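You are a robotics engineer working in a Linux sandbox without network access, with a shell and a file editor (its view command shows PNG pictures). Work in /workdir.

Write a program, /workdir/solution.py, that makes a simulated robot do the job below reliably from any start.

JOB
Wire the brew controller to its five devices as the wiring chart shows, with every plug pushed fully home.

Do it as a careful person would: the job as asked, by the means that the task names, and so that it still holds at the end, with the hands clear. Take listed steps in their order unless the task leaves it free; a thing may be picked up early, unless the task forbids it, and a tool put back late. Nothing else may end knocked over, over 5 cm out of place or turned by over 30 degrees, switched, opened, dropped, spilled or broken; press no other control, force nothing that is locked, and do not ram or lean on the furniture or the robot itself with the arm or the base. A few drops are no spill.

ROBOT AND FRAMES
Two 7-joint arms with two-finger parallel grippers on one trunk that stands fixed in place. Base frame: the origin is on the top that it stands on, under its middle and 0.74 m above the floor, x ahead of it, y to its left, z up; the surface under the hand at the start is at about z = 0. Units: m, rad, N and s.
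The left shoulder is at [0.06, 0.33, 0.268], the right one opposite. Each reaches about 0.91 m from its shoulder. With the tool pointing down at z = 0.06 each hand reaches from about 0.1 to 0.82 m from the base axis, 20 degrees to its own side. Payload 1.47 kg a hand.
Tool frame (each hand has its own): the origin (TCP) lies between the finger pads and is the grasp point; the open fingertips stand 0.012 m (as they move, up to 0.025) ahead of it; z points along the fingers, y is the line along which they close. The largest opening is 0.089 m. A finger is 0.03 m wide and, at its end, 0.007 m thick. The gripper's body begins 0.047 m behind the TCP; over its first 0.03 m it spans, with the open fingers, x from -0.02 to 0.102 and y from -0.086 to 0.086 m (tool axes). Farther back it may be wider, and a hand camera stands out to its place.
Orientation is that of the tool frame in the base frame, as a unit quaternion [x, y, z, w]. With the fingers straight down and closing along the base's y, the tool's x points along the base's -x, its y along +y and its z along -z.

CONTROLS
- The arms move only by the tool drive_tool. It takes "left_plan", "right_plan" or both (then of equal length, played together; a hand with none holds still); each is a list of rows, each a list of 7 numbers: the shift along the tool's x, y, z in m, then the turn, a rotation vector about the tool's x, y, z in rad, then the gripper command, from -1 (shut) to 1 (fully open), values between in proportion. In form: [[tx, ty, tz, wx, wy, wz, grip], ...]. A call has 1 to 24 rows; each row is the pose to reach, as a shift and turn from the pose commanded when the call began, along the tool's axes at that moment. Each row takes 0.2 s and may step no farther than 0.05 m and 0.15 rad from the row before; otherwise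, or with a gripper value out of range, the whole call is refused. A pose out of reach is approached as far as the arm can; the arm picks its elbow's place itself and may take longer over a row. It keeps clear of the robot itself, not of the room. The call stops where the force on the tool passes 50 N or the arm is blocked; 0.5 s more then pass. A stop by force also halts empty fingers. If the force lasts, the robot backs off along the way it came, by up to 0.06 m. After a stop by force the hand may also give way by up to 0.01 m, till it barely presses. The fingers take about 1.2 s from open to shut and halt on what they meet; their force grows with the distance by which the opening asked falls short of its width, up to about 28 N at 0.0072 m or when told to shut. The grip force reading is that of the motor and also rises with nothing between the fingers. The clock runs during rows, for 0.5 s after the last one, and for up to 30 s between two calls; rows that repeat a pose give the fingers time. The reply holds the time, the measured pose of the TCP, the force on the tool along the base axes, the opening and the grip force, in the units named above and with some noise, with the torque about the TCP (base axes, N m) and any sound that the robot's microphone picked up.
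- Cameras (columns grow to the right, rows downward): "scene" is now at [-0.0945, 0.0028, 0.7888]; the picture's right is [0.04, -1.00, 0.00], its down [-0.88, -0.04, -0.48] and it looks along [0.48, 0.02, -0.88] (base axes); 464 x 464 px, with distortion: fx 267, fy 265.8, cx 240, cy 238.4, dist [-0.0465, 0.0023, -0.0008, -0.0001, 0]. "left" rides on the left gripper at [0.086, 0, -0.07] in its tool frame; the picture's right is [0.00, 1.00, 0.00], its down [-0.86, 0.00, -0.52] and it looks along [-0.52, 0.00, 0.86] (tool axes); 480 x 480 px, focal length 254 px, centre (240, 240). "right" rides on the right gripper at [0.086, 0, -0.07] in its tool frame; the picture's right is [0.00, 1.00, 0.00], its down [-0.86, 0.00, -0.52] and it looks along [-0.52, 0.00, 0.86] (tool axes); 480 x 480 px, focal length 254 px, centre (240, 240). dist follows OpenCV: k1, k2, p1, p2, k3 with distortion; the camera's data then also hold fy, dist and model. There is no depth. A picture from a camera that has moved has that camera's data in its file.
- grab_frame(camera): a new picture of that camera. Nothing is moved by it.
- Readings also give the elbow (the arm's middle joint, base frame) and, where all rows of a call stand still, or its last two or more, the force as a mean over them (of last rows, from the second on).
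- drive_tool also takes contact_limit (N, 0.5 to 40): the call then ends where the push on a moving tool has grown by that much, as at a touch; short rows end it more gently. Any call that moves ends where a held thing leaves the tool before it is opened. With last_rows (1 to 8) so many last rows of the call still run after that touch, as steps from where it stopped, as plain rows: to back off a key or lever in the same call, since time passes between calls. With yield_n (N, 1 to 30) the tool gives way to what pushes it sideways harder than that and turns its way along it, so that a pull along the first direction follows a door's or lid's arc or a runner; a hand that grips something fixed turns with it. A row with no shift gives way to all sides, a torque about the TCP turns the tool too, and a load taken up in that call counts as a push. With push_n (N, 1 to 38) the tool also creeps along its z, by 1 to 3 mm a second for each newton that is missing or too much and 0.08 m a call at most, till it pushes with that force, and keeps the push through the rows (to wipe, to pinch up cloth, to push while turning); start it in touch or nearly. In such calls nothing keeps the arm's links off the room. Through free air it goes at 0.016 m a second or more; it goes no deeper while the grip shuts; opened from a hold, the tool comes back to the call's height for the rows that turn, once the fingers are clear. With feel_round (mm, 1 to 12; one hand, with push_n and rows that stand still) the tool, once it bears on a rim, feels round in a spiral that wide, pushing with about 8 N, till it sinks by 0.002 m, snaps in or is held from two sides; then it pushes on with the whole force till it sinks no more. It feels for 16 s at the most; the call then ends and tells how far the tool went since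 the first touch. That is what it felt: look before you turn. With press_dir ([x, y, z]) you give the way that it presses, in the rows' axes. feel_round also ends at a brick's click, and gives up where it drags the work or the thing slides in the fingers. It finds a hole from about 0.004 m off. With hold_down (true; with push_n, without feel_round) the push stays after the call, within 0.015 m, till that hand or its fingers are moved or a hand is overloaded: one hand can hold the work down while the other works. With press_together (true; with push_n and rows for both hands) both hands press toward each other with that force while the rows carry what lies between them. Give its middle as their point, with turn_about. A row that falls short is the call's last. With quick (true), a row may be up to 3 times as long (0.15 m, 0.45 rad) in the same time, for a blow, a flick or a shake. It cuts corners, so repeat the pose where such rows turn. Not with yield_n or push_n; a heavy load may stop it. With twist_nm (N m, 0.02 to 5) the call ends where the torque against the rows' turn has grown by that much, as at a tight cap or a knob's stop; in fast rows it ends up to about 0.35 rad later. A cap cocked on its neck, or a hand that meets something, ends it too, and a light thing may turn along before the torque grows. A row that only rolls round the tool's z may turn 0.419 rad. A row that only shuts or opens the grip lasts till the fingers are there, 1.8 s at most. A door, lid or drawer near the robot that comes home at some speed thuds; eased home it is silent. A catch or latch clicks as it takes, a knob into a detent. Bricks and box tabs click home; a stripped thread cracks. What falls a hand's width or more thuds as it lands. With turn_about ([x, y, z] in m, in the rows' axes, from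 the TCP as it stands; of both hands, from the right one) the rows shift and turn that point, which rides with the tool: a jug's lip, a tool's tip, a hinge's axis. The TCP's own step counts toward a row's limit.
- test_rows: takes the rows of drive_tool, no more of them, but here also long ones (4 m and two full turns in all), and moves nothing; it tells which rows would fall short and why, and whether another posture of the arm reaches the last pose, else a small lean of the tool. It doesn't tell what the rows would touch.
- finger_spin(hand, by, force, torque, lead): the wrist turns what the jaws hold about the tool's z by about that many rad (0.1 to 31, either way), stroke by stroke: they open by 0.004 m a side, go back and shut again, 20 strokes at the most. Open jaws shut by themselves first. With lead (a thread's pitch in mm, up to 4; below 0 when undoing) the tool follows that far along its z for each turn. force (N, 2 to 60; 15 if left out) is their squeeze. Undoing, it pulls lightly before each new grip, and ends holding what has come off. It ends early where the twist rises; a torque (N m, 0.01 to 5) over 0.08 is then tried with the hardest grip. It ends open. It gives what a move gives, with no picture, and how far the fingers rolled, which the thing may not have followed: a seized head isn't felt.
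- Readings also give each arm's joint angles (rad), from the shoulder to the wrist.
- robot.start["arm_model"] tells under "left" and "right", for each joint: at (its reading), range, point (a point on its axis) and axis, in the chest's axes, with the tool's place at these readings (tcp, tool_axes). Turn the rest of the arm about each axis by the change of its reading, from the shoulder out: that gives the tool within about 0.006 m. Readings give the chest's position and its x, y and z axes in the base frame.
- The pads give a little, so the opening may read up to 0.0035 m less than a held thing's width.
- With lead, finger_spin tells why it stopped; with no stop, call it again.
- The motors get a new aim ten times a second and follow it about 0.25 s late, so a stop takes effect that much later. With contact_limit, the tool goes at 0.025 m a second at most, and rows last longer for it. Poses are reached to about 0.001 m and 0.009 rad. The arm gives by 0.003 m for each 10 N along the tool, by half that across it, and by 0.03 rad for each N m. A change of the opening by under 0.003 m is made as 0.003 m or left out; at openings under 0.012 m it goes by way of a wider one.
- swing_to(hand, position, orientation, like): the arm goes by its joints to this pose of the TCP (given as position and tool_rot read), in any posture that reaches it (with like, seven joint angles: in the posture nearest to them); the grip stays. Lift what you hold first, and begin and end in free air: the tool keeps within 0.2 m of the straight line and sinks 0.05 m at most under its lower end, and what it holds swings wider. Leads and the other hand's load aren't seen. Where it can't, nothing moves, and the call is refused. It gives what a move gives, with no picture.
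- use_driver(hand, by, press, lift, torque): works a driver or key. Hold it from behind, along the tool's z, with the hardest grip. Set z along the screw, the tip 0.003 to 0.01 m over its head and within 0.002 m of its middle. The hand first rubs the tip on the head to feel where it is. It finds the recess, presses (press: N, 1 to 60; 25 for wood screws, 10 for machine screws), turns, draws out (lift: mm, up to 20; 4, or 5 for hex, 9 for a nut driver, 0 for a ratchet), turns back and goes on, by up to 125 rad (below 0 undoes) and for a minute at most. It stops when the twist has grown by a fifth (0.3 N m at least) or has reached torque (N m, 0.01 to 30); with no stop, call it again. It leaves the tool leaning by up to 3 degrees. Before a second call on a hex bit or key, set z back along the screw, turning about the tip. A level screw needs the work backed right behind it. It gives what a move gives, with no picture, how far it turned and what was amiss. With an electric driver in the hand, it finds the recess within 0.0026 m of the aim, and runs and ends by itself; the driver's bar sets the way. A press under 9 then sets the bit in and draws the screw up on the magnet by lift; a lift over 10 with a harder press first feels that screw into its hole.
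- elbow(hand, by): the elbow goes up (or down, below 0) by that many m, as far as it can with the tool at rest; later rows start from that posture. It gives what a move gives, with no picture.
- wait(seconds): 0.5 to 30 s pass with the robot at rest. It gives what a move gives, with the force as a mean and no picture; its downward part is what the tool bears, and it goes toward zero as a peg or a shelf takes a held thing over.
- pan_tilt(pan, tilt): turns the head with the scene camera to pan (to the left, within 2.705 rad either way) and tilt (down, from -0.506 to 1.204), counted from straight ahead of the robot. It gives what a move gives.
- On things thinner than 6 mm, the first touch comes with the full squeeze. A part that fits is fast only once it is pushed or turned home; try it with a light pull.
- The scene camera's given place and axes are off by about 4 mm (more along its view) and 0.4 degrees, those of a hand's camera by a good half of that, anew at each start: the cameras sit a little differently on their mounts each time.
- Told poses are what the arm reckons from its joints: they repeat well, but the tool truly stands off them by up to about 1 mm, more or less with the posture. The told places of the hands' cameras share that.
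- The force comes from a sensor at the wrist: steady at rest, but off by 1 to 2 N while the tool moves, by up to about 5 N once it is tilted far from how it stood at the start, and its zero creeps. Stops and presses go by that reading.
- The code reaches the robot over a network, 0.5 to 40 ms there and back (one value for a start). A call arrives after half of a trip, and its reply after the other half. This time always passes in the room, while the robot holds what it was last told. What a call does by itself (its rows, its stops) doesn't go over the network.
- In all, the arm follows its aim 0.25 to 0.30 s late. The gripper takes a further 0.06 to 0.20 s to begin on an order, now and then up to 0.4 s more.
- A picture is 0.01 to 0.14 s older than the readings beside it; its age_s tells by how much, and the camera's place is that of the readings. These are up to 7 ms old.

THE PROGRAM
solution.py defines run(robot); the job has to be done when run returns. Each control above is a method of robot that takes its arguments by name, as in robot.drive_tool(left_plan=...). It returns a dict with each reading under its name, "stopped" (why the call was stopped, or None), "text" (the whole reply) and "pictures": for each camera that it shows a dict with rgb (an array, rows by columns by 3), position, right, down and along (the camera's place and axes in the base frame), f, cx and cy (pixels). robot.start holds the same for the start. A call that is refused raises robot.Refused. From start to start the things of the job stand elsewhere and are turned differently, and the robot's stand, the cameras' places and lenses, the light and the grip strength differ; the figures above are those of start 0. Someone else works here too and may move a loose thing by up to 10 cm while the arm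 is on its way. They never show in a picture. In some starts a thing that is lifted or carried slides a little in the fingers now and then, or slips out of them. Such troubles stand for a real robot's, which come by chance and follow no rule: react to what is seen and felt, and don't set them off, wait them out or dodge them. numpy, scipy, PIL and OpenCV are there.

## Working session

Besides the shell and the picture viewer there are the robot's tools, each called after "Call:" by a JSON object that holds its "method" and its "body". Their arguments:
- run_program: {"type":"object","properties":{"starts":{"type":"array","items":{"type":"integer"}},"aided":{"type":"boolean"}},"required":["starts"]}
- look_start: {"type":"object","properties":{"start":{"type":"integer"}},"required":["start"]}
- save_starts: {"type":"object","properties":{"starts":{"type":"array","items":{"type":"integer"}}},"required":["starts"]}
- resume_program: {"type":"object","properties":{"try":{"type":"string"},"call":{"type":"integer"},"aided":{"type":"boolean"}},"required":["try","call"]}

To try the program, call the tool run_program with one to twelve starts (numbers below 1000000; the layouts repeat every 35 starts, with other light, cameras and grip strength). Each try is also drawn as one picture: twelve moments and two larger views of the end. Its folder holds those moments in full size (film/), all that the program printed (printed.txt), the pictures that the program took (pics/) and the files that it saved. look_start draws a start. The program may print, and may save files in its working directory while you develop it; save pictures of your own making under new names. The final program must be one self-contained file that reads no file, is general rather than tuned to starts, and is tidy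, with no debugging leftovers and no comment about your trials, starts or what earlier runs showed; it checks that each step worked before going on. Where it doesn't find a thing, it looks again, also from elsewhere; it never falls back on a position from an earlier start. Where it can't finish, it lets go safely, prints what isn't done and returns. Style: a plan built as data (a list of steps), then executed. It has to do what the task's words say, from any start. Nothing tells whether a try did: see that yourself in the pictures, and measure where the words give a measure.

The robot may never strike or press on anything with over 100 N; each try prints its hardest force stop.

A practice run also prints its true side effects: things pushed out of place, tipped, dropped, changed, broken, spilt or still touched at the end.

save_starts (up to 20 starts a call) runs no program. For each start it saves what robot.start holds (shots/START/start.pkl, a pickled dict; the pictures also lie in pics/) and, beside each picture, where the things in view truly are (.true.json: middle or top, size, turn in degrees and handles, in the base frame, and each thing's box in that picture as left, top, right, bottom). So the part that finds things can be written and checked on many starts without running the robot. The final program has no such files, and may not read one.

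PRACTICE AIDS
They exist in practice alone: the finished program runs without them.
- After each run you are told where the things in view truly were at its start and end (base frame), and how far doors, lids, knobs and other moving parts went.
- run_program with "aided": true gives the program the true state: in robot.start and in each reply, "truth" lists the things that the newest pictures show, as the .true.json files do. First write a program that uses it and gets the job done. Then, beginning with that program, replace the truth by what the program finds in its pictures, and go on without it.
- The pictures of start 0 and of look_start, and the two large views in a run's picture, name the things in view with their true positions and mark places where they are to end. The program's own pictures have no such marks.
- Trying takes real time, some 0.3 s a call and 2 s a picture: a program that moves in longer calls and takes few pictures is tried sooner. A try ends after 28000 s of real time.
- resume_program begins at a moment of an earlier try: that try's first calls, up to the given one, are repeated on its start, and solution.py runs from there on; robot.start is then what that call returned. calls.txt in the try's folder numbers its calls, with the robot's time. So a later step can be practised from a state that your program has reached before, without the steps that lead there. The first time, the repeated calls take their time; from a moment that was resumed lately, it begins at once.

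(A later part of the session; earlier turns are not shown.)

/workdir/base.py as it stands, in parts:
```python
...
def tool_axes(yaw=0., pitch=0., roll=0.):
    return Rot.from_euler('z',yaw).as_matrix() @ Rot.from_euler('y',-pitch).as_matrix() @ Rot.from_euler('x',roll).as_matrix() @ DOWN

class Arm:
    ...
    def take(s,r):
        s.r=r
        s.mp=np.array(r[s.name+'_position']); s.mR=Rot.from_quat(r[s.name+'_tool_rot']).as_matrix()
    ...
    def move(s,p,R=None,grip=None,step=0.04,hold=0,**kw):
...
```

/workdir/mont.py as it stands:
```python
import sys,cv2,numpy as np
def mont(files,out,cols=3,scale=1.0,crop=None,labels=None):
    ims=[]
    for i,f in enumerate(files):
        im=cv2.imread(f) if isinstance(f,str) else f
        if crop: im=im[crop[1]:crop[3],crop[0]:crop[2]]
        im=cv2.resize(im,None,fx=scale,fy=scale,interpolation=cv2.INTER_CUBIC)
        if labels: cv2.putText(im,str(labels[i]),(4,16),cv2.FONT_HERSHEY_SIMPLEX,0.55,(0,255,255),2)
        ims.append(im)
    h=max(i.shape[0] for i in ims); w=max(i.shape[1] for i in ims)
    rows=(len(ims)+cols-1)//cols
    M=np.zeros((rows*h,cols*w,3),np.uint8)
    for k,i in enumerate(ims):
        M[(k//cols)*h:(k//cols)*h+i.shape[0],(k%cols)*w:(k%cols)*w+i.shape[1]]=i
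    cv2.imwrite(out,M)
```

View /workdir/tmp/b.png

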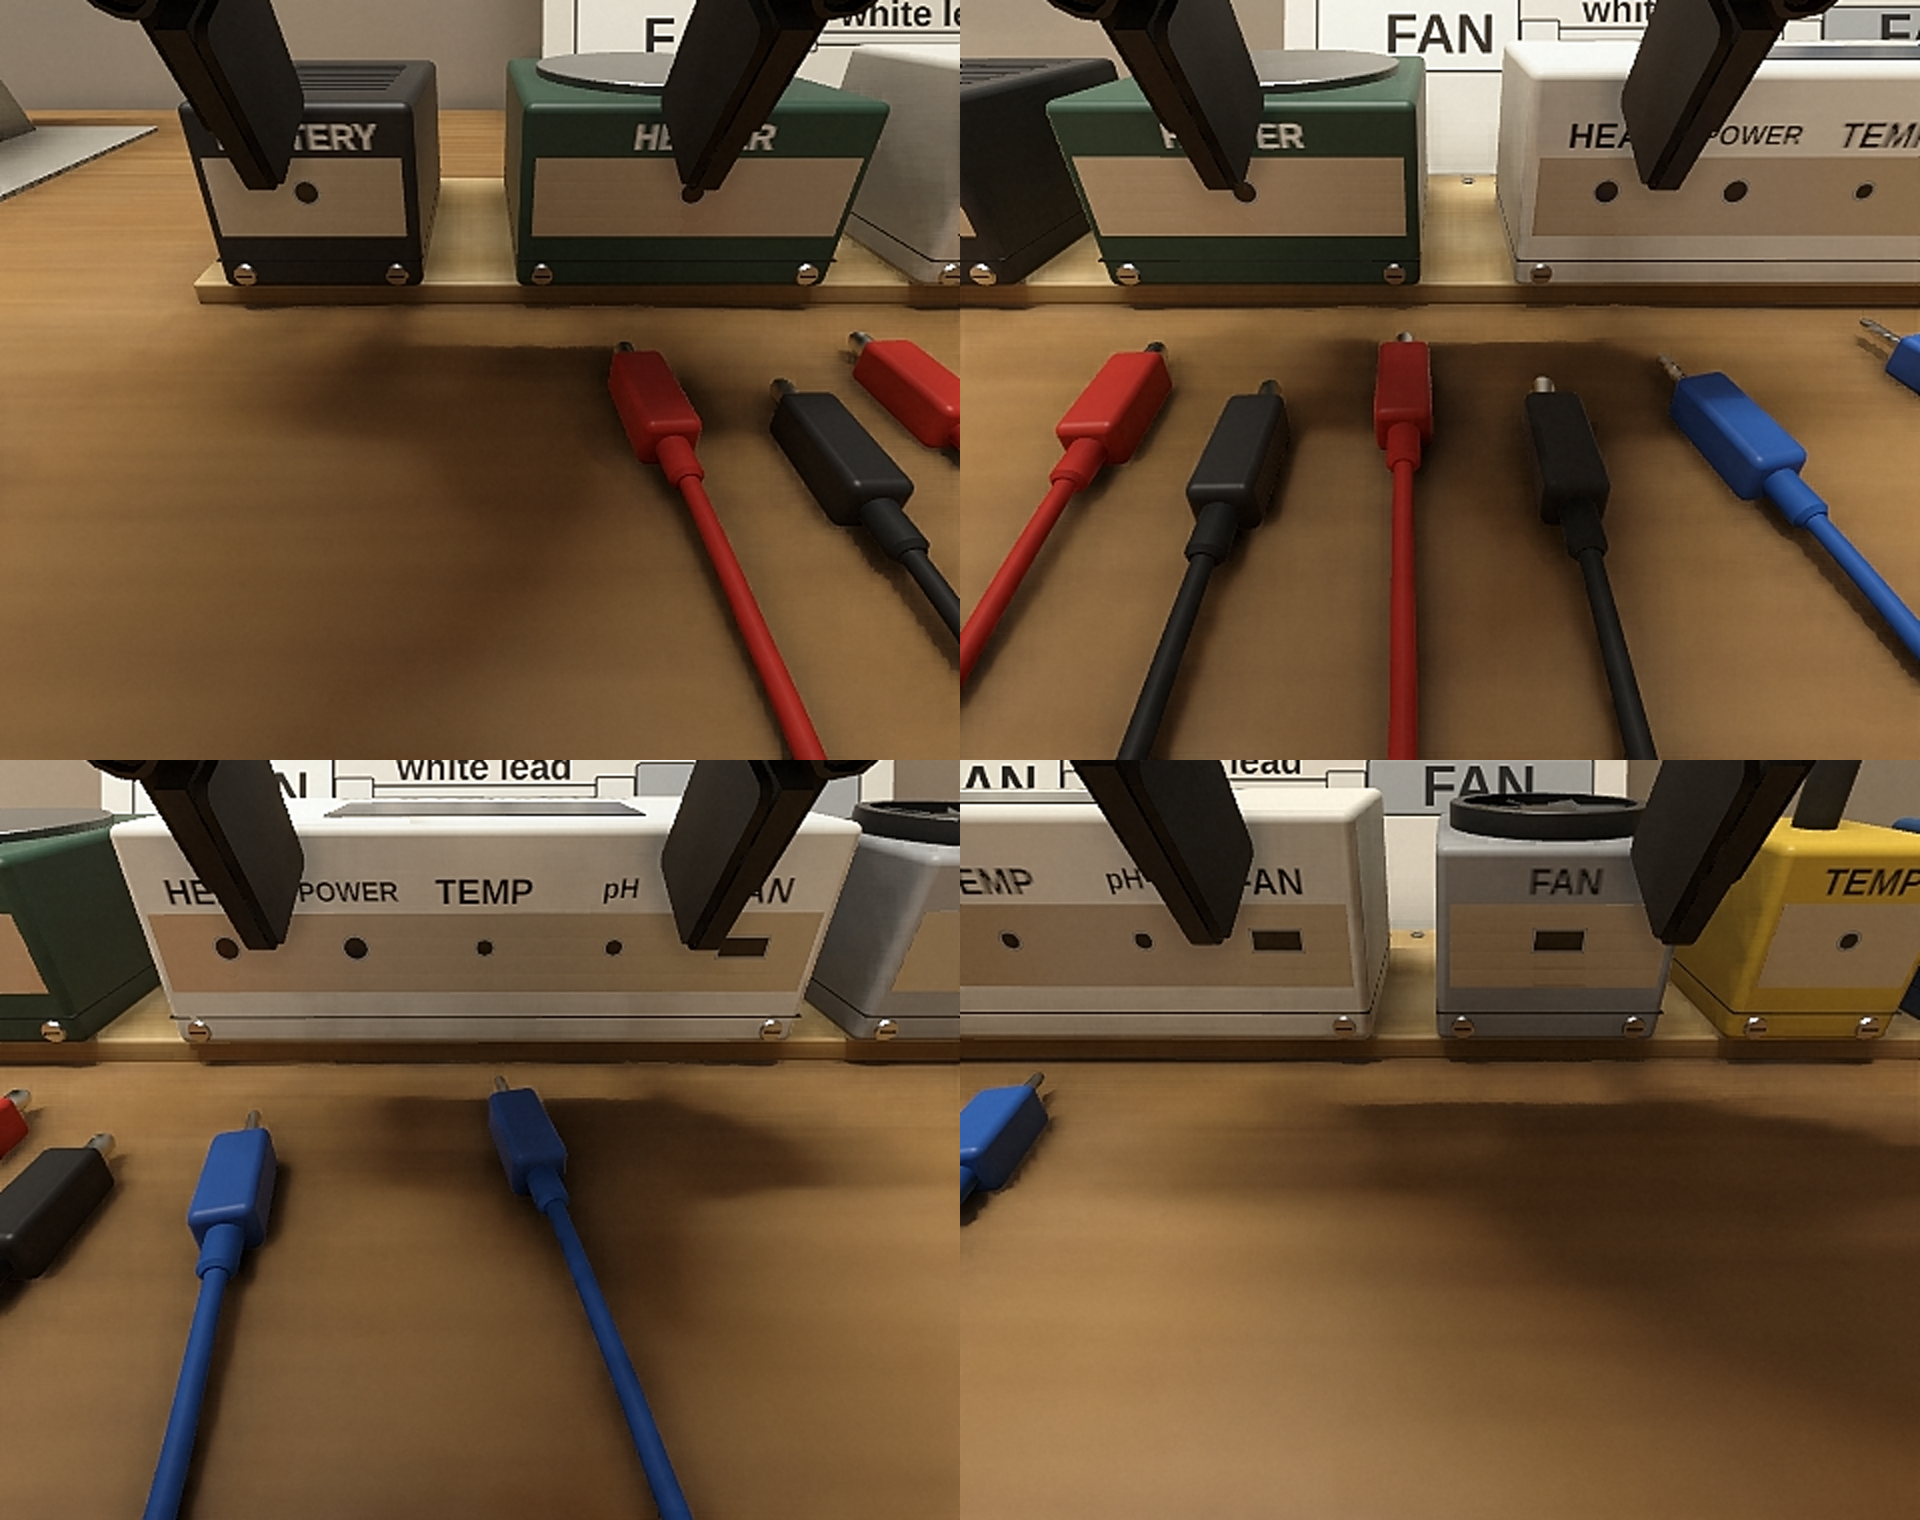

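View /workdir/tmp/c.png

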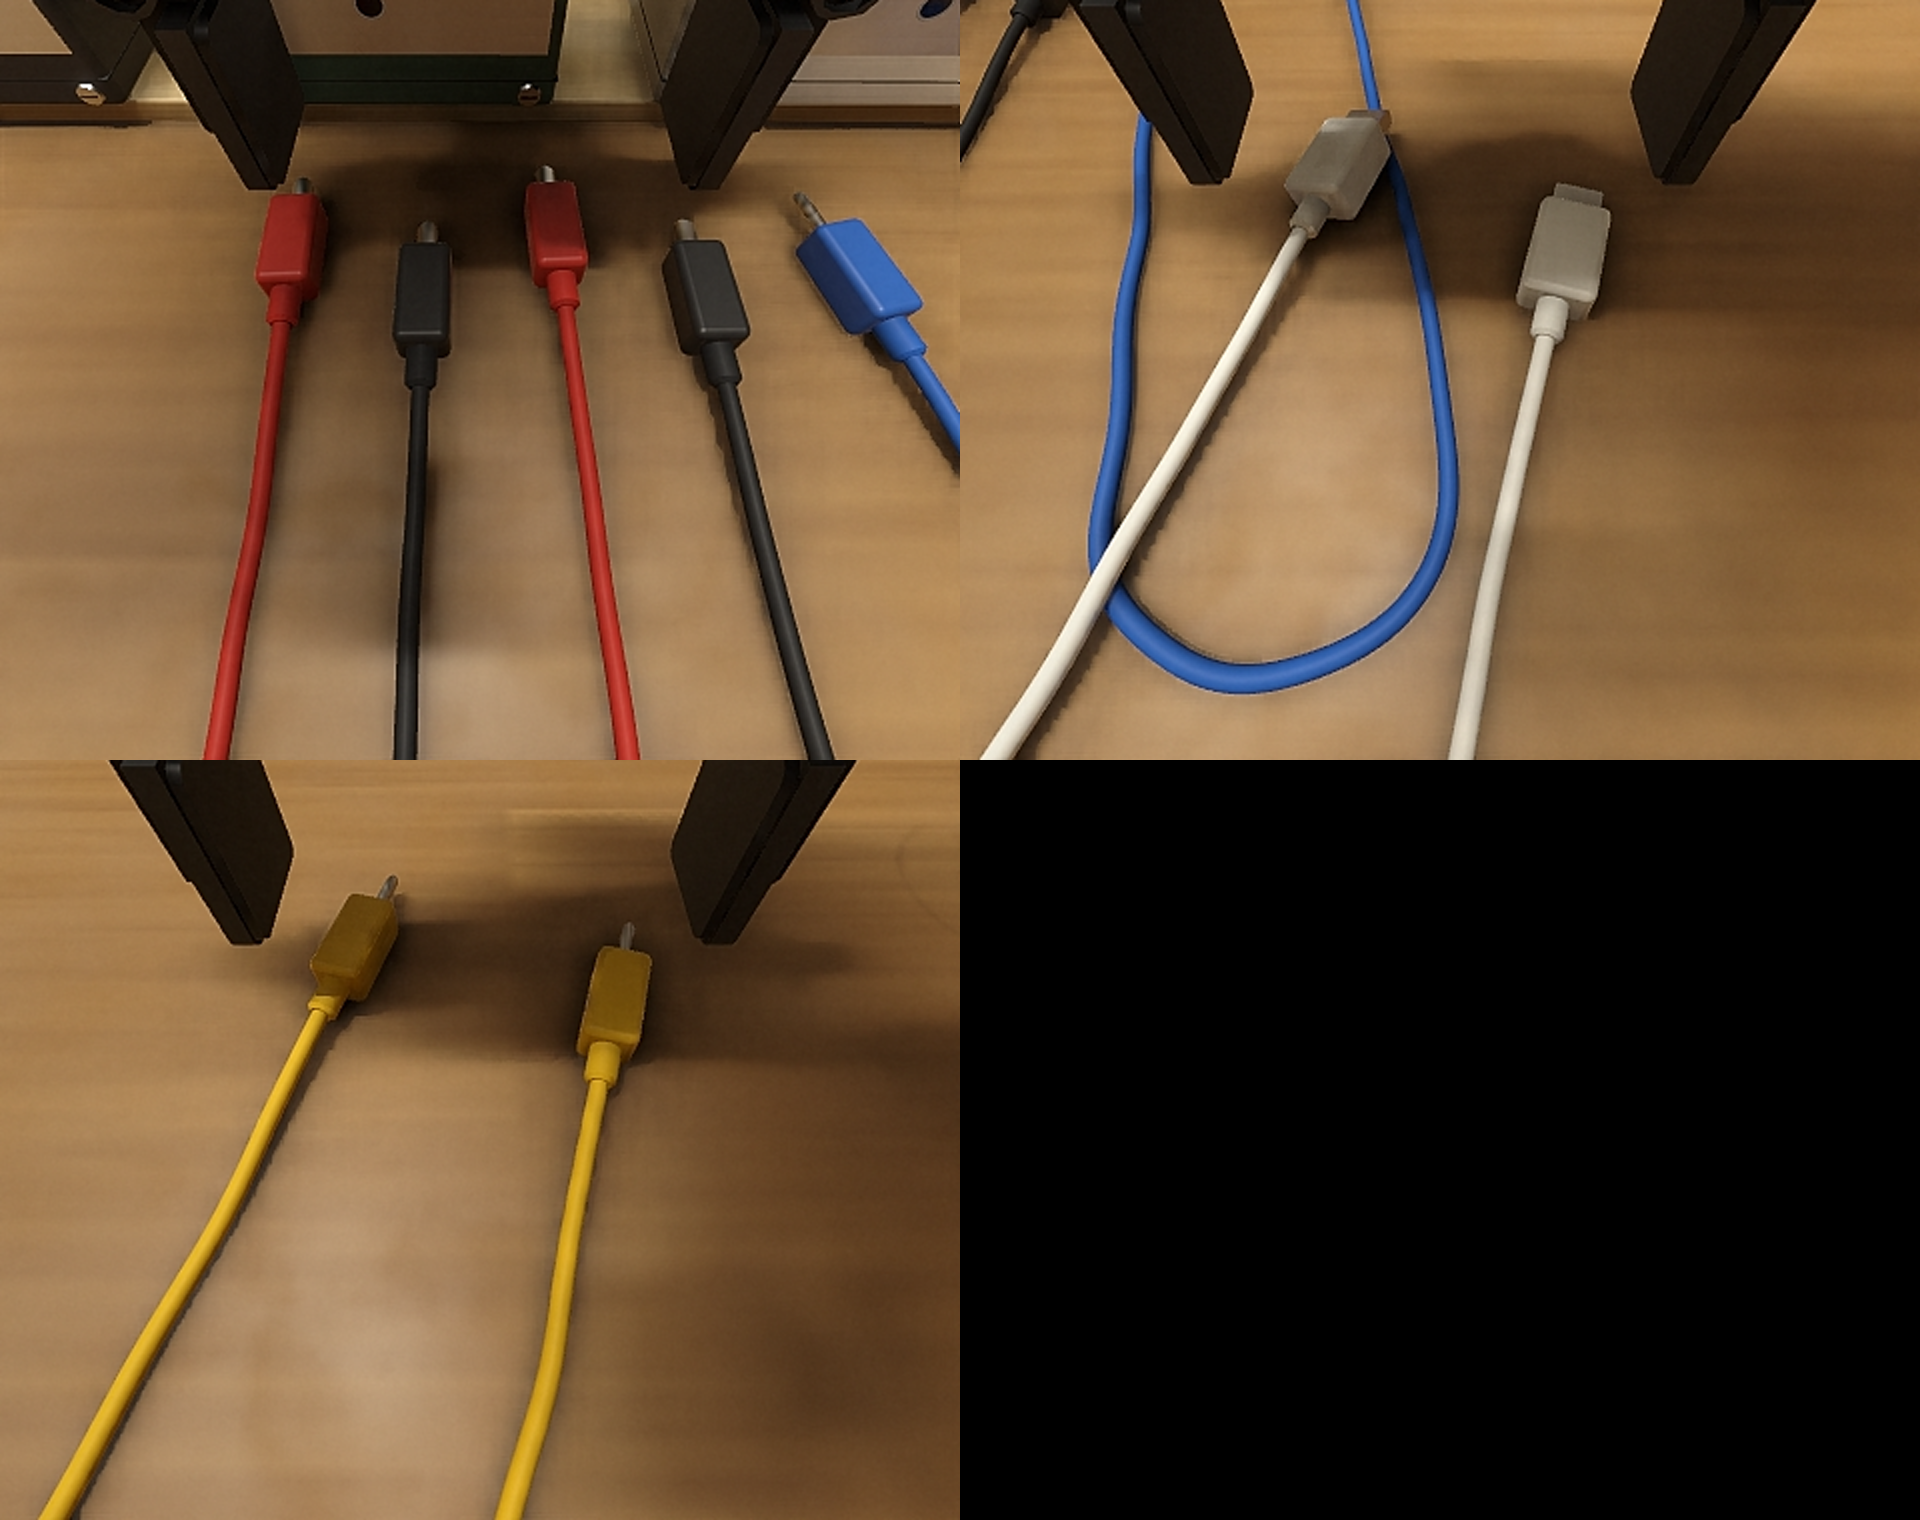

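```bash
cd /workdir; cat > geo.py <<'E'
import numpy as np, cv2, json, pickle
def loadpic(path):
    d=json.load(open(path.replace('.png','.json')))
    d={k:(np.array(v) if isinstance(v,list) else v) for k,v in d.items()}
    d['rgb']=cv2.imread(path)[:,:,::-1].copy()
    return d
def project(p,P):
    d=np.asarray(P,float)-p['position']
    z=d@p['along']; x=d@p['right']/z; y=d@p['down']/z
    if 'dist' in p:
        k1,k2,p1,p2,k3=p['dist']; r2=x*x+y*y; k=1+k1*r2+k2*r2*r2+k3*r2**3
        x,y=x*k+2*p1*x*y+p2*(r2+2*x*x), y*k+p1*(r2+2*y*y)+2*p2*x*y
    return np.stack([p['cx']+p['f']*x,p['cy']+p.get('fy',p['f'])*y],-1)
def ray(p,uv):
    x=(uv[0]-p['cx'])/p['f']; y=(uv[1]-p['cy'])/p.get('fy',p['f'])
    if 'dist' in p:
        x,y=cv2.undistortPoints(np.array([[[x,y]]]),np.eye(3),np.array(p['dist']))[0,0]
    return p['along']+x*p['right']+y*p['down']
def onz(p,uv,z):
    r=ray(p,uv); return p['position']+r*(z-p['position'][2])/r[2]
def warp(p,o,a,b,na,nb):
    J,I=np.meshgrid(np.arange(na),np.arange(nb))
    P=np.array(o)+J[...,None]*np.array(a)+I[...,None]*np.array(b)
    uv=project(p,P).astype(np.float32)
    return cv2.remap(p['rgb'],uv[...,0],uv[...,1],cv2.INTER_CUBIC)
def ortho(p,z=0,x=(0.1,0.8),y=(-0.8,0.5),res=0.002):
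    return warp(p,[x[1],y[1],z],[0,-res,0],[-res,0,0],int((y[1]-y[0])/res),int((x[1]-x[0])/res))
E
python3 -c "
from geo import *; from mont import *
ims=[]
for i in (1,3,8,9,11,12):
    p=loadpic(f'shots/{i}/pics/000_scene.png'); o=ortho(p,0,(-0.15,0.85),(-0.9,0.5))[:,:,::-1].copy()
    for y in np.arange(-0.9,0.5,0.1):
        c=int(round((0.5-y)/0.002)); cv2.line(o,(c,0),(c,500),(0,255,0),1); cv2.putText(o,'%.1f'%y,(c,490),0,0.4,(255,255,255))
    ims.append(o)
mont(ims,'tmp/b.png',2,1,None,[1,3,8,9,11,12])
"
```

```text
(no output)
```

View /workdir/tmp/b.png

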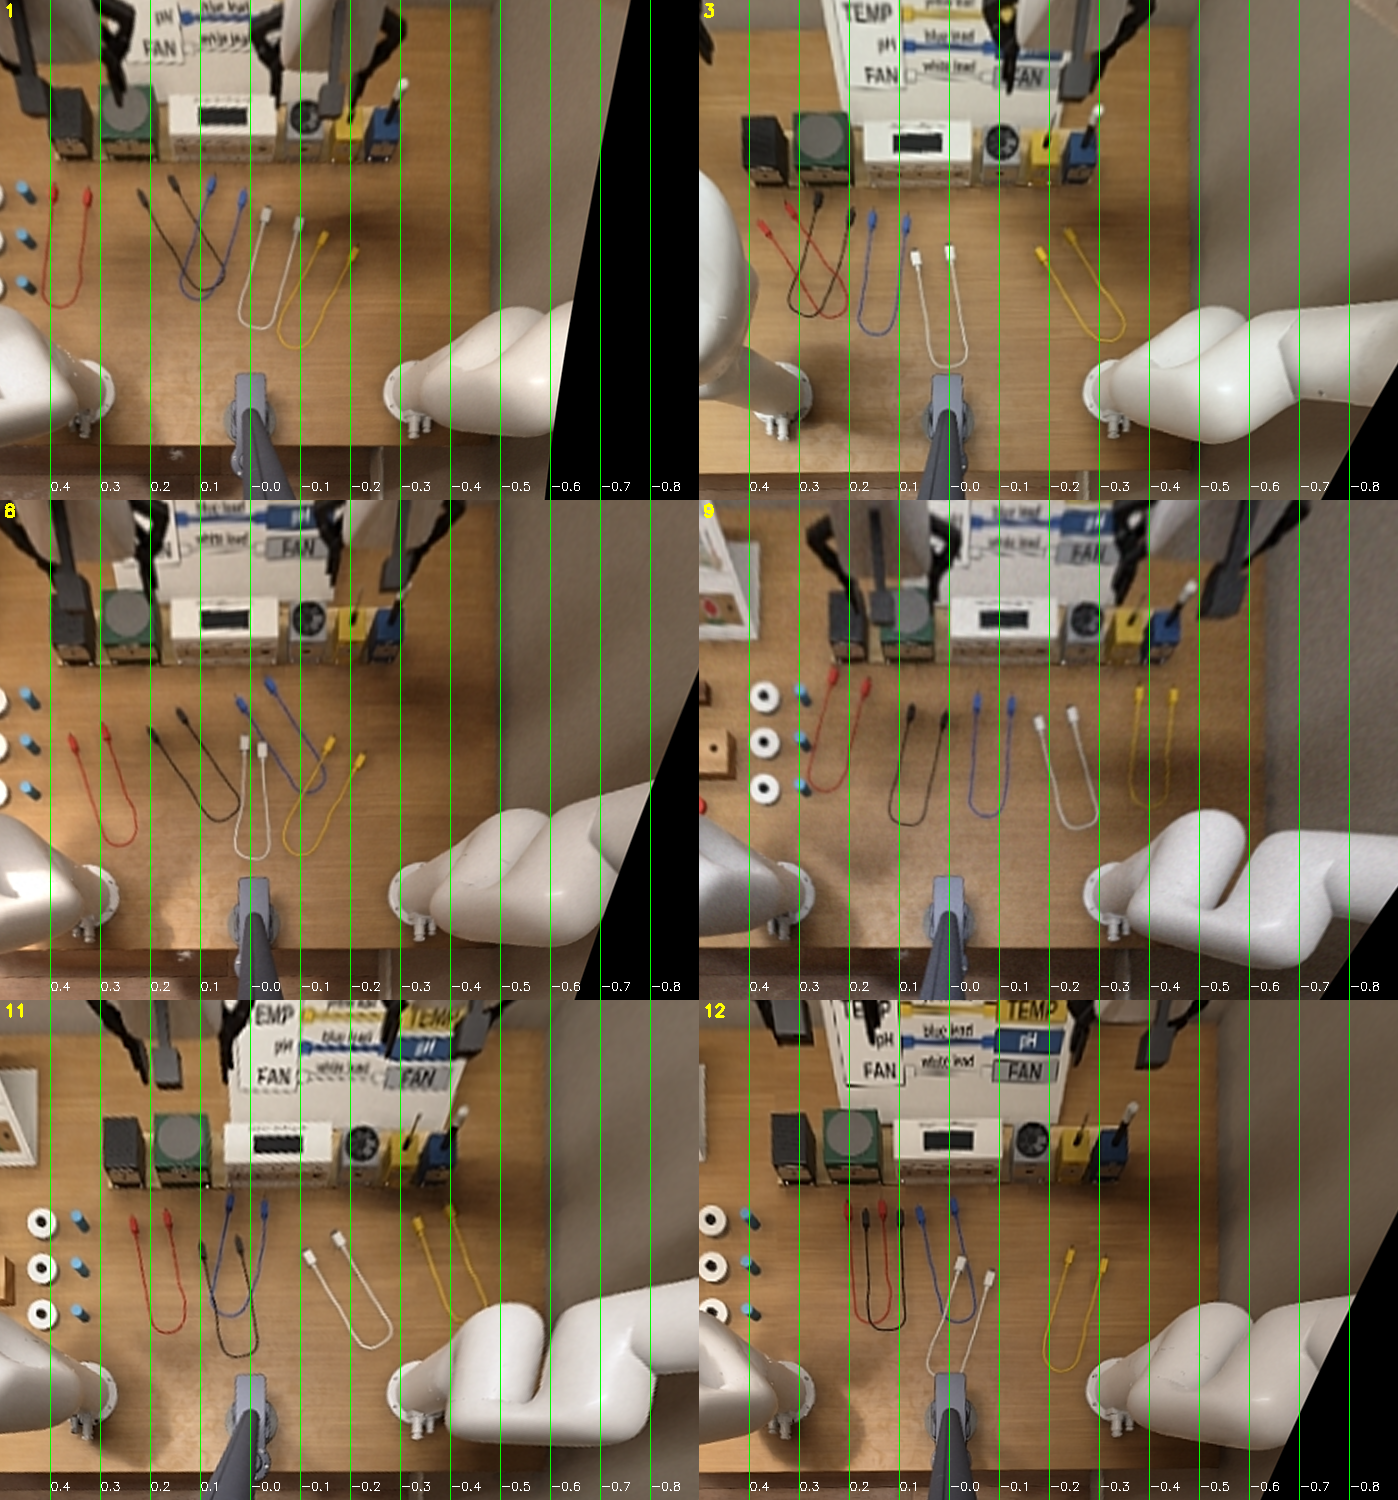

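```bash
cd /workdir; cat > t1.py <<'E'
from geo import *; from mont import *
P={n:loadpic(f'runs/003_start12/pics/{n}.png') for n in ['003_left','006_left','008_left','016_right','018_right']}
def tri(obs):
    A=np.zeros((3,3)); b=np.zeros(3)
    for n,(u,v) in obs:
        p=P[n]; r=ray(p,(u,v)); r/=np.linalg.norm(r); M=np.eye(3)-np.outer(r,r); A+=M; b+=M@p['position']
    return np.linalg.solve(A,b)
def c(x,y): return (479-(x%960+0.5)/2+0.5, 479-((y%760+0.5)/2-0.5+100))
print('heater',tri([('003_left',c(692,192)),('006_left',c(1245,191))]))
print('heat',tri([('008_left',c(227,948)),('006_left',c(1606,191))]))
print('power',tri([('008_left',c(355,948)),('006_left',c(1735,191))]))
print('temp',tri([('008_left',c(485,948)),('006_left',c(1864,191))]))
X=0.479
ims=[]
for n,p in P.items():
    y=p['position'][1]
    ims.append(warp(p,[X,y+0.14,0.09],[0,-0.0002,0],[0,0,-0.0002],1400,450)[:,:,::-1])
mont([ims[i] for i in (0,2,3)],'tmp/b.png',1)
for n,p in P.items(): print(n,p['position'])
E
python3 t1.py
```

```text
heater [0.47172837 0.17732283 0.03961555]
heat [0.47075492 0.07299581 0.04012887]
power [0.47042995 0.03604315 0.040142  ]
temp [ 0.47076297 -0.00133366  0.03991064]
003_left [0.3316 0.2397 0.0915]
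006_left [0.332  0.1212 0.0919]
008_left [0.3314 0.0005 0.091 ]
016_right [ 0.3302 -0.119   0.0896]
018_right [3.31e-01 2.00e-04 8.99e-02]
```

View /workdir/tmp/b.png

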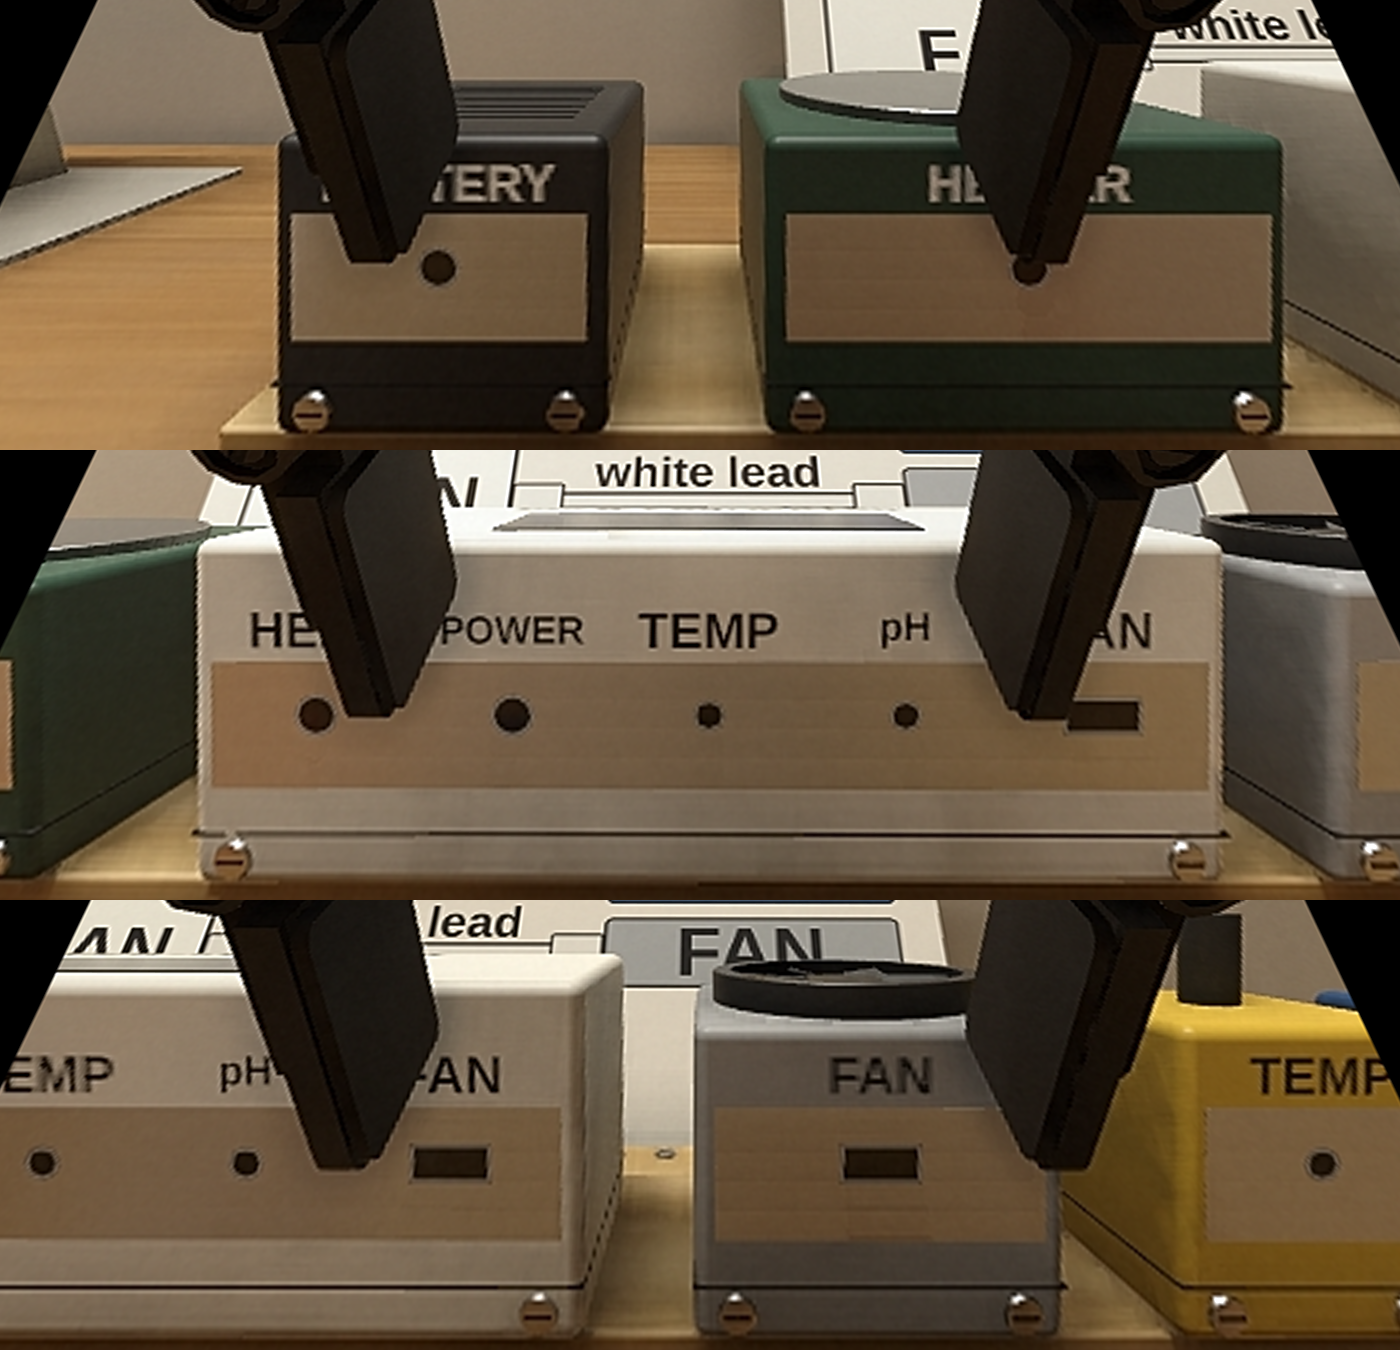

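```bash
cd /workdir; cat > t2.py <<'E'
from geo import *; from mont import *
import json
ims=[]
for n,pl in (('010_left',[(0.421,0.131,3),(0.401,0.164,1)]),('023_right',[(0.324,-0.237,-16),(0.306,-0.302,-16)]),('021_right',[(0.28,-0.078,-17),(0.308,-0.022,-19)])):
    p=loadpic(f'runs/003_start12/pics/{n}.png')
    for x,y,a in pl:
        a=np.radians(a); d=np.array([np.cos(a),np.sin(a),0]); l=np.array([-d[1],d[0],0])
        for z in (0.013,0.0065):
            im=warp(p,np.array([x,y,z])+d*0.04+l*0.015,-l*0.0001,-d*0.0001,300,800)[:,:,::-1].copy()
            for k in range(0,800,50): cv2.line(im,(0,k),(20 if k!=400 else 60,k),(0,255,0),1)
            ims.append(im)
mont(ims,'tmp/b.png',6,0.9)
E
python3 t2.py
cat base.py > solution.py; cat >> solution.py <<'E'

def g(gap): return gap/0.089*2-1
def run(robot):
    L=Arm(robot,'left'); R=Arm(robot,'right')
    def show(a,tag):
        r=a.r; n=a.name
        print(tag,r['clock'],r[n+'_position'],r[n+'_ft_force'],r[n+'_torque'],r[n+'_finger_gap'],r[n+'_gripper_force'],r[n+'_joint angles'],r[n+'_elbow'],r['stopped'])
    def shot(a):
        r=robot.grab_frame(camera=a.name); return r
    # finger reach
    for gap in (0.04,0.026,0.02,0.013,0.0):
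        L.move([0.33,0.27,0.034],tool_axes(),g(gap),hold=3); show(L,'above')
        r=L.move([0.33,0.27,0.015],step=0.002,contact_limit=2); show(L,'touch %g'%gap)
    print(r['text'])
    L.move([0.33,0.27,0.08])
    # elbow
    for by in (-0.05,0.1):
        pass
    r=robot.swing_to(hand='right',position=[0.4,-0.2,0.2],orientation=[0,1,0,0],like=[0.0,-0.2,0.5,2.3,0.1,1.0,-2.8]); R.take(r); R.p=R.mp; R.R=R.mR; show(R,'swing'); print(r['text'])
    for p in ([0.4,-0.2,0.1],[0.3,-0.2,0.1],[0.3,-0.3,0.1],[0.3,-0.3,0.05],[0.4,-0.3,0.05],[0.4,-0.1,0.05],[0.4,-0.3,0.1],[0.4,-0.25,0.2]):
        R.move(p,tool_axes()); show(R,'mv')
    # grasp
    a=np.radians(3); d=np.array([np.cos(a),np.sin(a),0]); c=np.array([0.421,0.131,0])-d*0.005
    L.move(c+[0,0,0.08],tool_axes(a),g(0.026)); shot(L)
    L.move(c+[0,0,0.027],step=0.02); show(L,'down'); shot(L)
    L.move(L.p,grip=-1,hold=2); show(L,'shut'); shot(L)
    L.move(c+[0,0,0.08],step=0.02); show(L,'lift'); shot(L)
    L.move([0.43,0.073,0.0605],tool_axes(0),step=0.02); show(L,'front'); shot(L)
    r=L.move([0.46,0.073,0.0605],step=0.002,contact_limit=4); show(L,'touch'); shot(L)
    print(r['text'])
E
```

```text
(no output)
```

View /workdir/tmp/b.png

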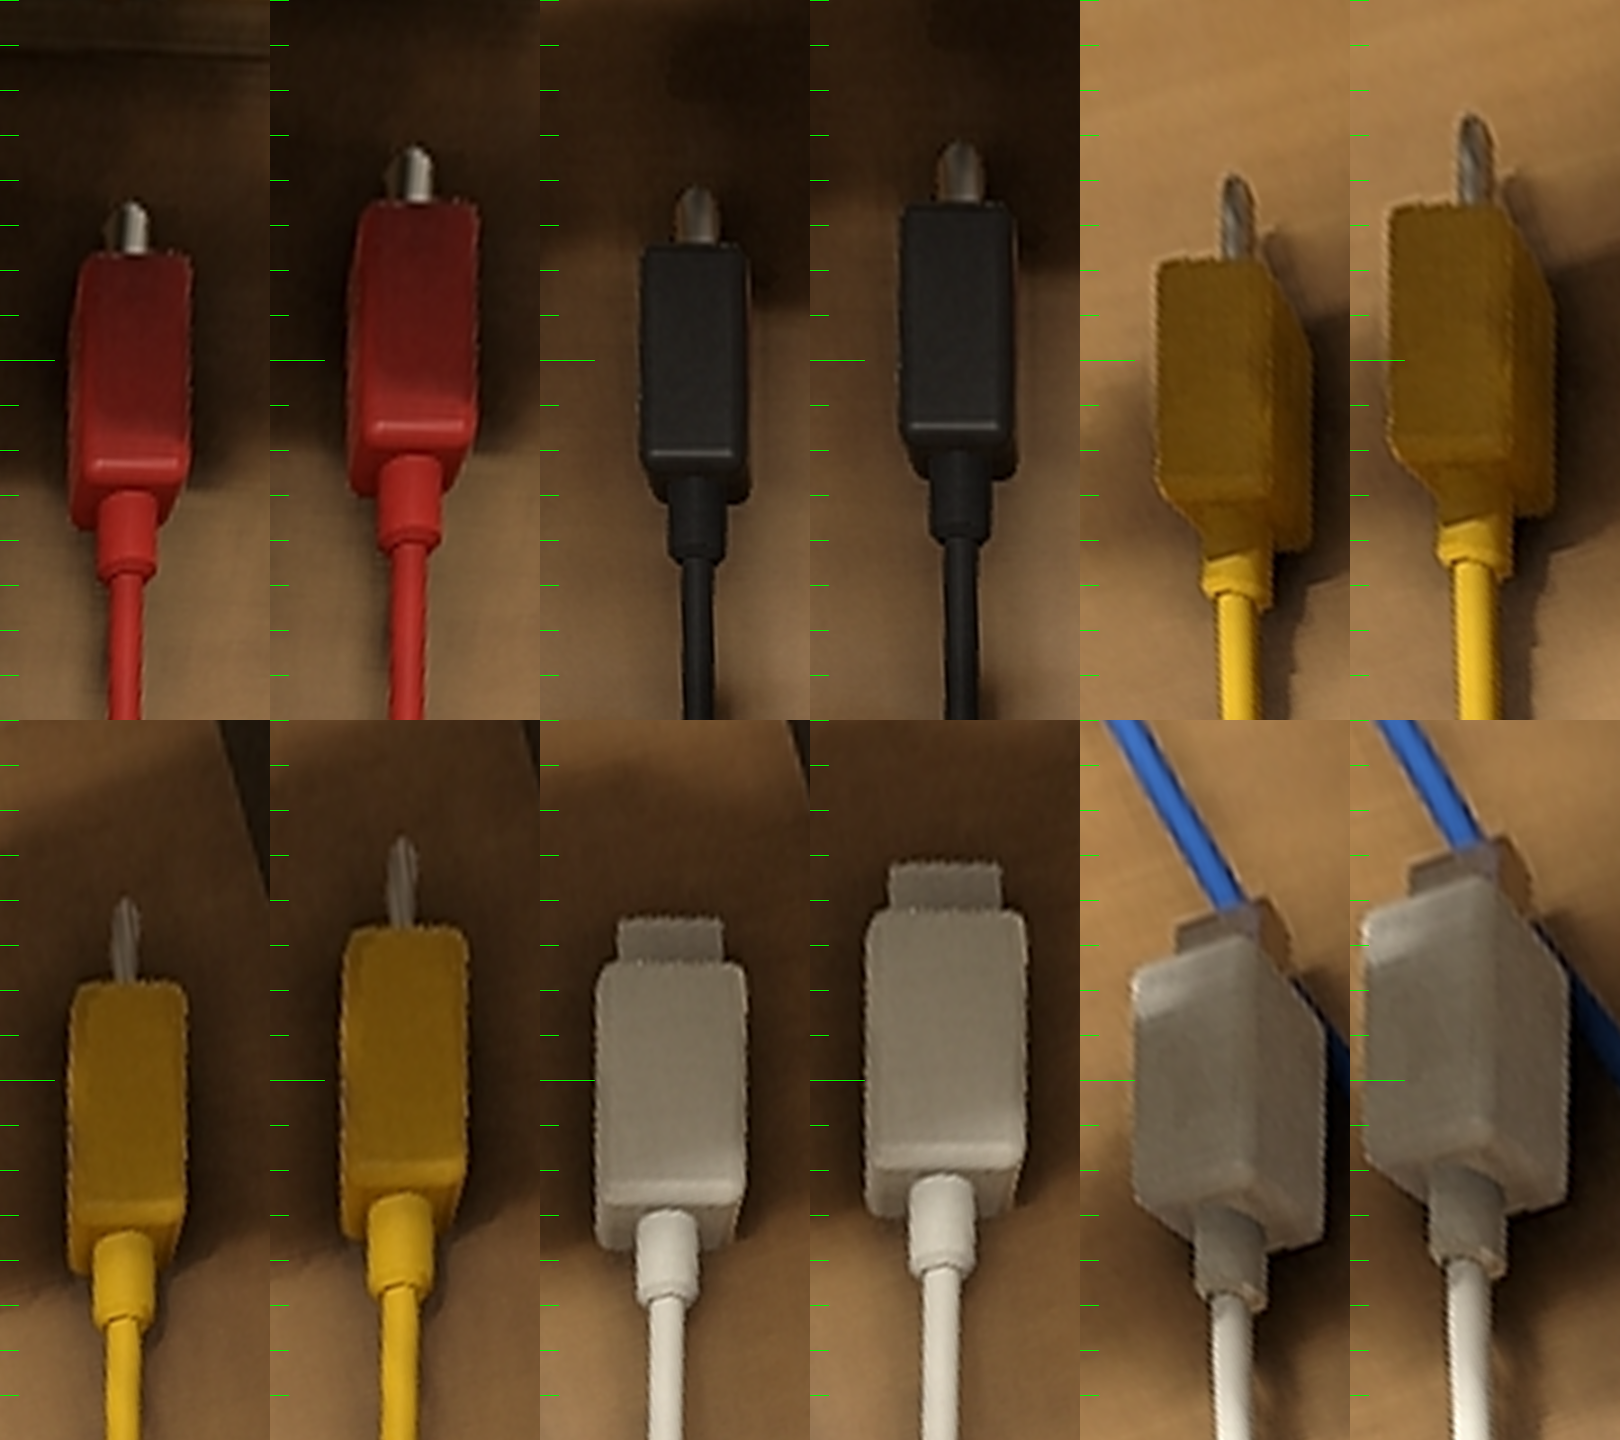

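Call:
{"method": "run_program", "body": {"starts": [12], "aided": true}}

```text
start 12: the program ran to its end; ended at 44 s after 32 calls; force stops 0; side effects: red lead b is still touched; picture: runs/004_start12/film.png
truly, at the start (base frame, m): red lead middle [0.29, 0.157, 0.003]; red plug middle [0.416, 0.199, 0.007], turned -87.0 degrees; red plug middle [0.421, 0.131, 0.007], turned -87.0 degrees; black lead middle [0.273, 0.127, 0.003]; black plug middle [0.401, 0.164, 0.007], turned -89.0 degrees; black plug middle [0.402, 0.096, 0.007], turned -89.0 degrees; blue lead middle [0.29, -0.005, 0.003]; blue plug middle [0.41, 0.057, 0.007], turned -77.0 degrees; blue plug middle [0.426, -0.009, 0.007], turned -77.0 degrees; white lead middle [0.173, -0.009, 0.004]; white plug middle [0.308, -0.022, 0.009], turned -109.0 degrees; white plug middle [0.28, -0.078, 0.007], turned -107.0 degrees; yellow lead middle [0.19, -0.234, 0.003]; yellow plug middle [0.324, -0.237, 0.007], turned -106.0 degrees; yellow plug middle [0.306, -0.302, 0.007], turned -106.0 degrees; wiring chart middle [0.676, -0.006, 0.133], turned -91.0 degrees
truly, at the end (base frame, m): red lead middle [0.304, 0.135, 0.01]; red plug middle [0.416, 0.199, 0.007], turned -87.0 degrees; red plug middle [0.442, 0.073, 0.038], turned -90.0 degrees; black lead middle [0.273, 0.125, 0.004]; black plug middle [0.401, 0.162, 0.007], turned -90.0 degrees; black plug middle [0.402, 0.096, 0.007], turned -89.0 degrees; blue lead middle [0.29, -0.005, 0.003]; blue plug middle [0.41, 0.057, 0.007], turned -77.0 degrees; blue plug middle [0.426, -0.009, 0.007], turned -77.0 degrees; white lead middle [0.173, -0.009, 0.004]; white plug middle [0.308, -0.022, 0.009], turned -109.0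 degrees; white plug middle [0.28, -0.078, 0.007], turned -107.0 degrees; yellow lead middle [0.19, -0.234, 0.003]; yellow plug middle [0.324, -0.237, 0.007], turned -106.0 degrees; yellow plug middle [0.306, -0.302, 0.007], turned -106.0 degrees; wiring chart middle [0.676, -0.006, 0.133], turned -91.0 degrees
, -3.03] [0.0989, -0.3302, 0.5629] None
mv 28.5 [0.4011, -0.1011, 0.0512] [-0.1, 0.2, -0.1] [-0.04, -0.01, -0.01] 0.0888 0.1 [0.559, 0.134, 0.033, 2.463, -0.014, 0.543, -2.538] [0.1371, -0.28, 0.551] None
mv 31.0 [0.4011, -0.2999, 0.101] [-0.3, 0.0, 0.0] [0.02, -0.04, 0.0] 0.0888 0.0 [0.295, -0.215, -0.213, 2.674, -0.075, 0.675, -3.0] [0.051, -0.3442, 0.5649] None
mv 32.3 [0.4006, -0.2495, 0.201] [0.2, 0.2, -0.1] [-0.04, 0.03, 0.0] 0.0888 0.1 [0.356, -0.382, -0.115, 2.498, -0.054, 1.019, -2.868] [0.0051, -0.3569, 0.559] None
down 35.7 [0.4175, 0.1319, 0.0299] [0.0, -1.1, 5.5] [0.18, 0.01, 0.01] 0.026 0.1 [0.901, 0.206, -0.375, 2.475, 0.161, 0.478, -2.697] [0.1419, 0.2579, 0.545] None
shut 37.5 [0.417, 0.1321, 0.029] [0.5, -1.4, 3.0] [0.06, 0.02, 0.01] 0.0132 28.1 [0.901, 0.206, -0.375, 2.478, 0.162, 0.473, -2.697] [0.1419, 0.2579, 0.545] None
lift 39.4 [0.4163, 0.1318, 0.0795] [-0.2, -0.3, -0.1] [0.04, -0.03, 0.0] 0.0132 28.0 [0.913, 0.056, -0.403, 2.463, 0.035, 0.627, -2.602] [0.116, 0.291, 0.558] None
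front 41.5 [0.431, 0.0739, 0.0614] [-0.4, -0.2, -0.1] [0.04, -0.05, 0.0] 0.0132 28.1 [0.925, 0.227, -0.319, 2.311, 0.133, 0.616, -2.635] [0.142, 0.2489, 0.542] None
touch 43.5 [0.4395, 0.0738, 0.0603] [-1.0, -0.3, -0.4] [0.02, -0.05, 0.0] 0.0132 27.9 [0.972, 0.253, -0.377, 2.285, 0.168, 0.627, -2.67] [0.1439, 0.2411, 0.5391] stopped in row 8 (left hand): the force on the tool changed by as much as was asked; the commanded pose now lies on the row's line, as far along as the tool got
clock: 43.5
left_position: [0.4395, 0.0738, 0.0603]
left_tool_rot: [-0.001, 1.0, -0.003, -0.001]
left_ft_force: [-1.0, -0.3, -0.4]
left_torque: [0.02, -0.05, 0.0]
left_finger_gap: 0.0132
left_gripper_force: 27.9
left_joint angles: [0.972, 0.253, -0.377, 2.285, 0.168, 0.627, -2.67]
left_elbow: [0.1439, 0.2411, 0.5391]
right_position: [0.4006, -0.2498, 0.201]
right_tool_rot: [-0.001, 1.0, -0.001, 0.003]
right_ft_force: [0.3, 0.2, -0.1]
right_torque: [-0.03, 0.04, 0.0]
right_finger_gap: 0.0888
right_gripper_force: 0.0
right_joint angles: [0.356, -0.382, -0.115, 2.498, -0.052, 1.021, -2.868]
right_elbow: [0.0051, -0.3569, 0.559]
left joints allow a turn about the tool's z of: [0.524, -6.283]
chest position: [-0.0, -0.0001, 0.268]
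chest axes: [[1.0, 0.0, 0.0], [0.0, 1.0, 0.0], [0.0, 0.0, 1.0]]
head pan, tilt: [-0.042, 1.058]
stopped in row 8 (left hand): the force on the tool changed by as much as was asked; the commanded pose now lies on the row's line, as far along as the tool got
```

```bash
cd /workdir; head -42 runs/004_start12/printed.txt | cut -c1-210 | grep -v -E "^(left_|right_|chest|head)"; python3 -c "
from mont import *
import glob
fs=sorted(glob.glob('runs/004_start12/pics/0*_*.png'))[3:]
ims=[cv2.rotate(cv2.imread(f),cv2.ROTATE_180) for f in fs]
mont(ims,'tmp/b.png',3,3,(140,100,340,320))
"
```

```text
above 3.1 [0.33, 0.2704, 0.0341] [0.1, -0.5, -0.1] [0.07, 0.01, 0.0] 0.04 0.0 [0.721, -0.222, -0.585, 2.925, -0.304, 0.422, -2.716] [0.0629, 0.366, 0.5632] None
touch 0.04 5.1 [0.3305, 0.2704, 0.0242] [0.3, -0.7, 0.3] [0.11, 0.0, 0.01] 0.04 0.0 [0.745, -0.168, -0.6, 2.925, -0.269, 0.367, -2.74] [0.076, 0.356, 0.5641] stopped in row 7 (left hand): the force on the tool 
above 6.4 [0.3299, 0.27, 0.0341] [-0.2, -0.2, 0.0] [0.04, -0.03, 0.0] 0.026 0.0 [0.723, -0.222, -0.583, 2.925, -0.304, 0.421, -2.714] [0.0629, 0.3659, 0.5629] None
touch 0.026 8.2 [0.3298, 0.2694, 0.0254] [0.0, -0.1, 0.1] [0.01, 0.0, 0.0] 0.026 0.1 [0.744, -0.175, -0.597, 2.927, -0.272, 0.372, -2.735] [0.0741, 0.3571, 0.5641] stopped in row 6 (left hand): the force on the
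above 9.5 [0.3296, 0.27, 0.0339] [-0.1, -0.5, 0.0] [0.07, -0.01, 0.0] 0.0199 0.1 [0.721, -0.223, -0.583, 2.927, -0.305, 0.421, -2.714] [0.0621, 0.3659, 0.563] None
touch 0.02 11.4 [0.3303, 0.2702, 0.0252] [0.1, -0.3, 0.6] [0.02, -0.03, 0.0] 0.0199 0.4 [0.74, -0.175, -0.597, 2.927, -0.272, 0.372, -2.733] [0.074, 0.3571, 0.5639] stopped in row 7 (left hand): the force on th
above 12.7 [0.3299, 0.2703, 0.034] [0.0, -0.4, 0.1] [0.06, -0.01, 0.0] 0.0129 0.1 [0.719, -0.222, -0.583, 2.925, -0.304, 0.421, -2.712] [0.063, 0.3659, 0.5632] None
touch 0.013 14.6 [0.3301, 0.2699, 0.0254] [0.2, -0.2, 0.7] [0.03, 0.02, 0.0] 0.0129 0.2 [0.74, -0.175, -0.597, 2.927, -0.272, 0.372, -2.733] [0.0741, 0.3572, 0.5641] stopped in row 7 (left hand): the force on t
above 16.0 [0.3297, 0.27, 0.0339] [-0.3, -0.1, -0.1] [0.01, -0.05, 0.0] 0.0 22.1 [0.721, -0.223, -0.583, 2.927, -0.305, 0.419, -2.719] [0.062, 0.366, 0.5629] None
touch 0 17.9 [0.3293, 0.2699, 0.0242] [-0.1, -0.7, 0.5] [0.1, -0.04, 0.0] 0.0 21.9 [0.742, -0.173, -0.597, 2.93, -0.274, 0.367, -2.74] [0.0741, 0.3569, 0.564] stopped in row 7 (left hand): the force on the tool
clock: 17.9
left joints allow a turn about the tool's z of: [0.873, -6.109]
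stopped in row 7 (left hand): the force on the tool changed by as much as was asked; the commanded pose now lies on the row's line, as far along as the tool got
swing 20.6 [0.3997, -0.1998, 0.1991] [-0.1, -0.1, -0.1] [0.0, -0.03, 0.0] 0.0888 0.1 [-0.014, -0.344, 0.356, 2.45, 0.138, 1.021, -2.89] [0.0081, -0.3111, 0.5609] None
clock: 20.6
```

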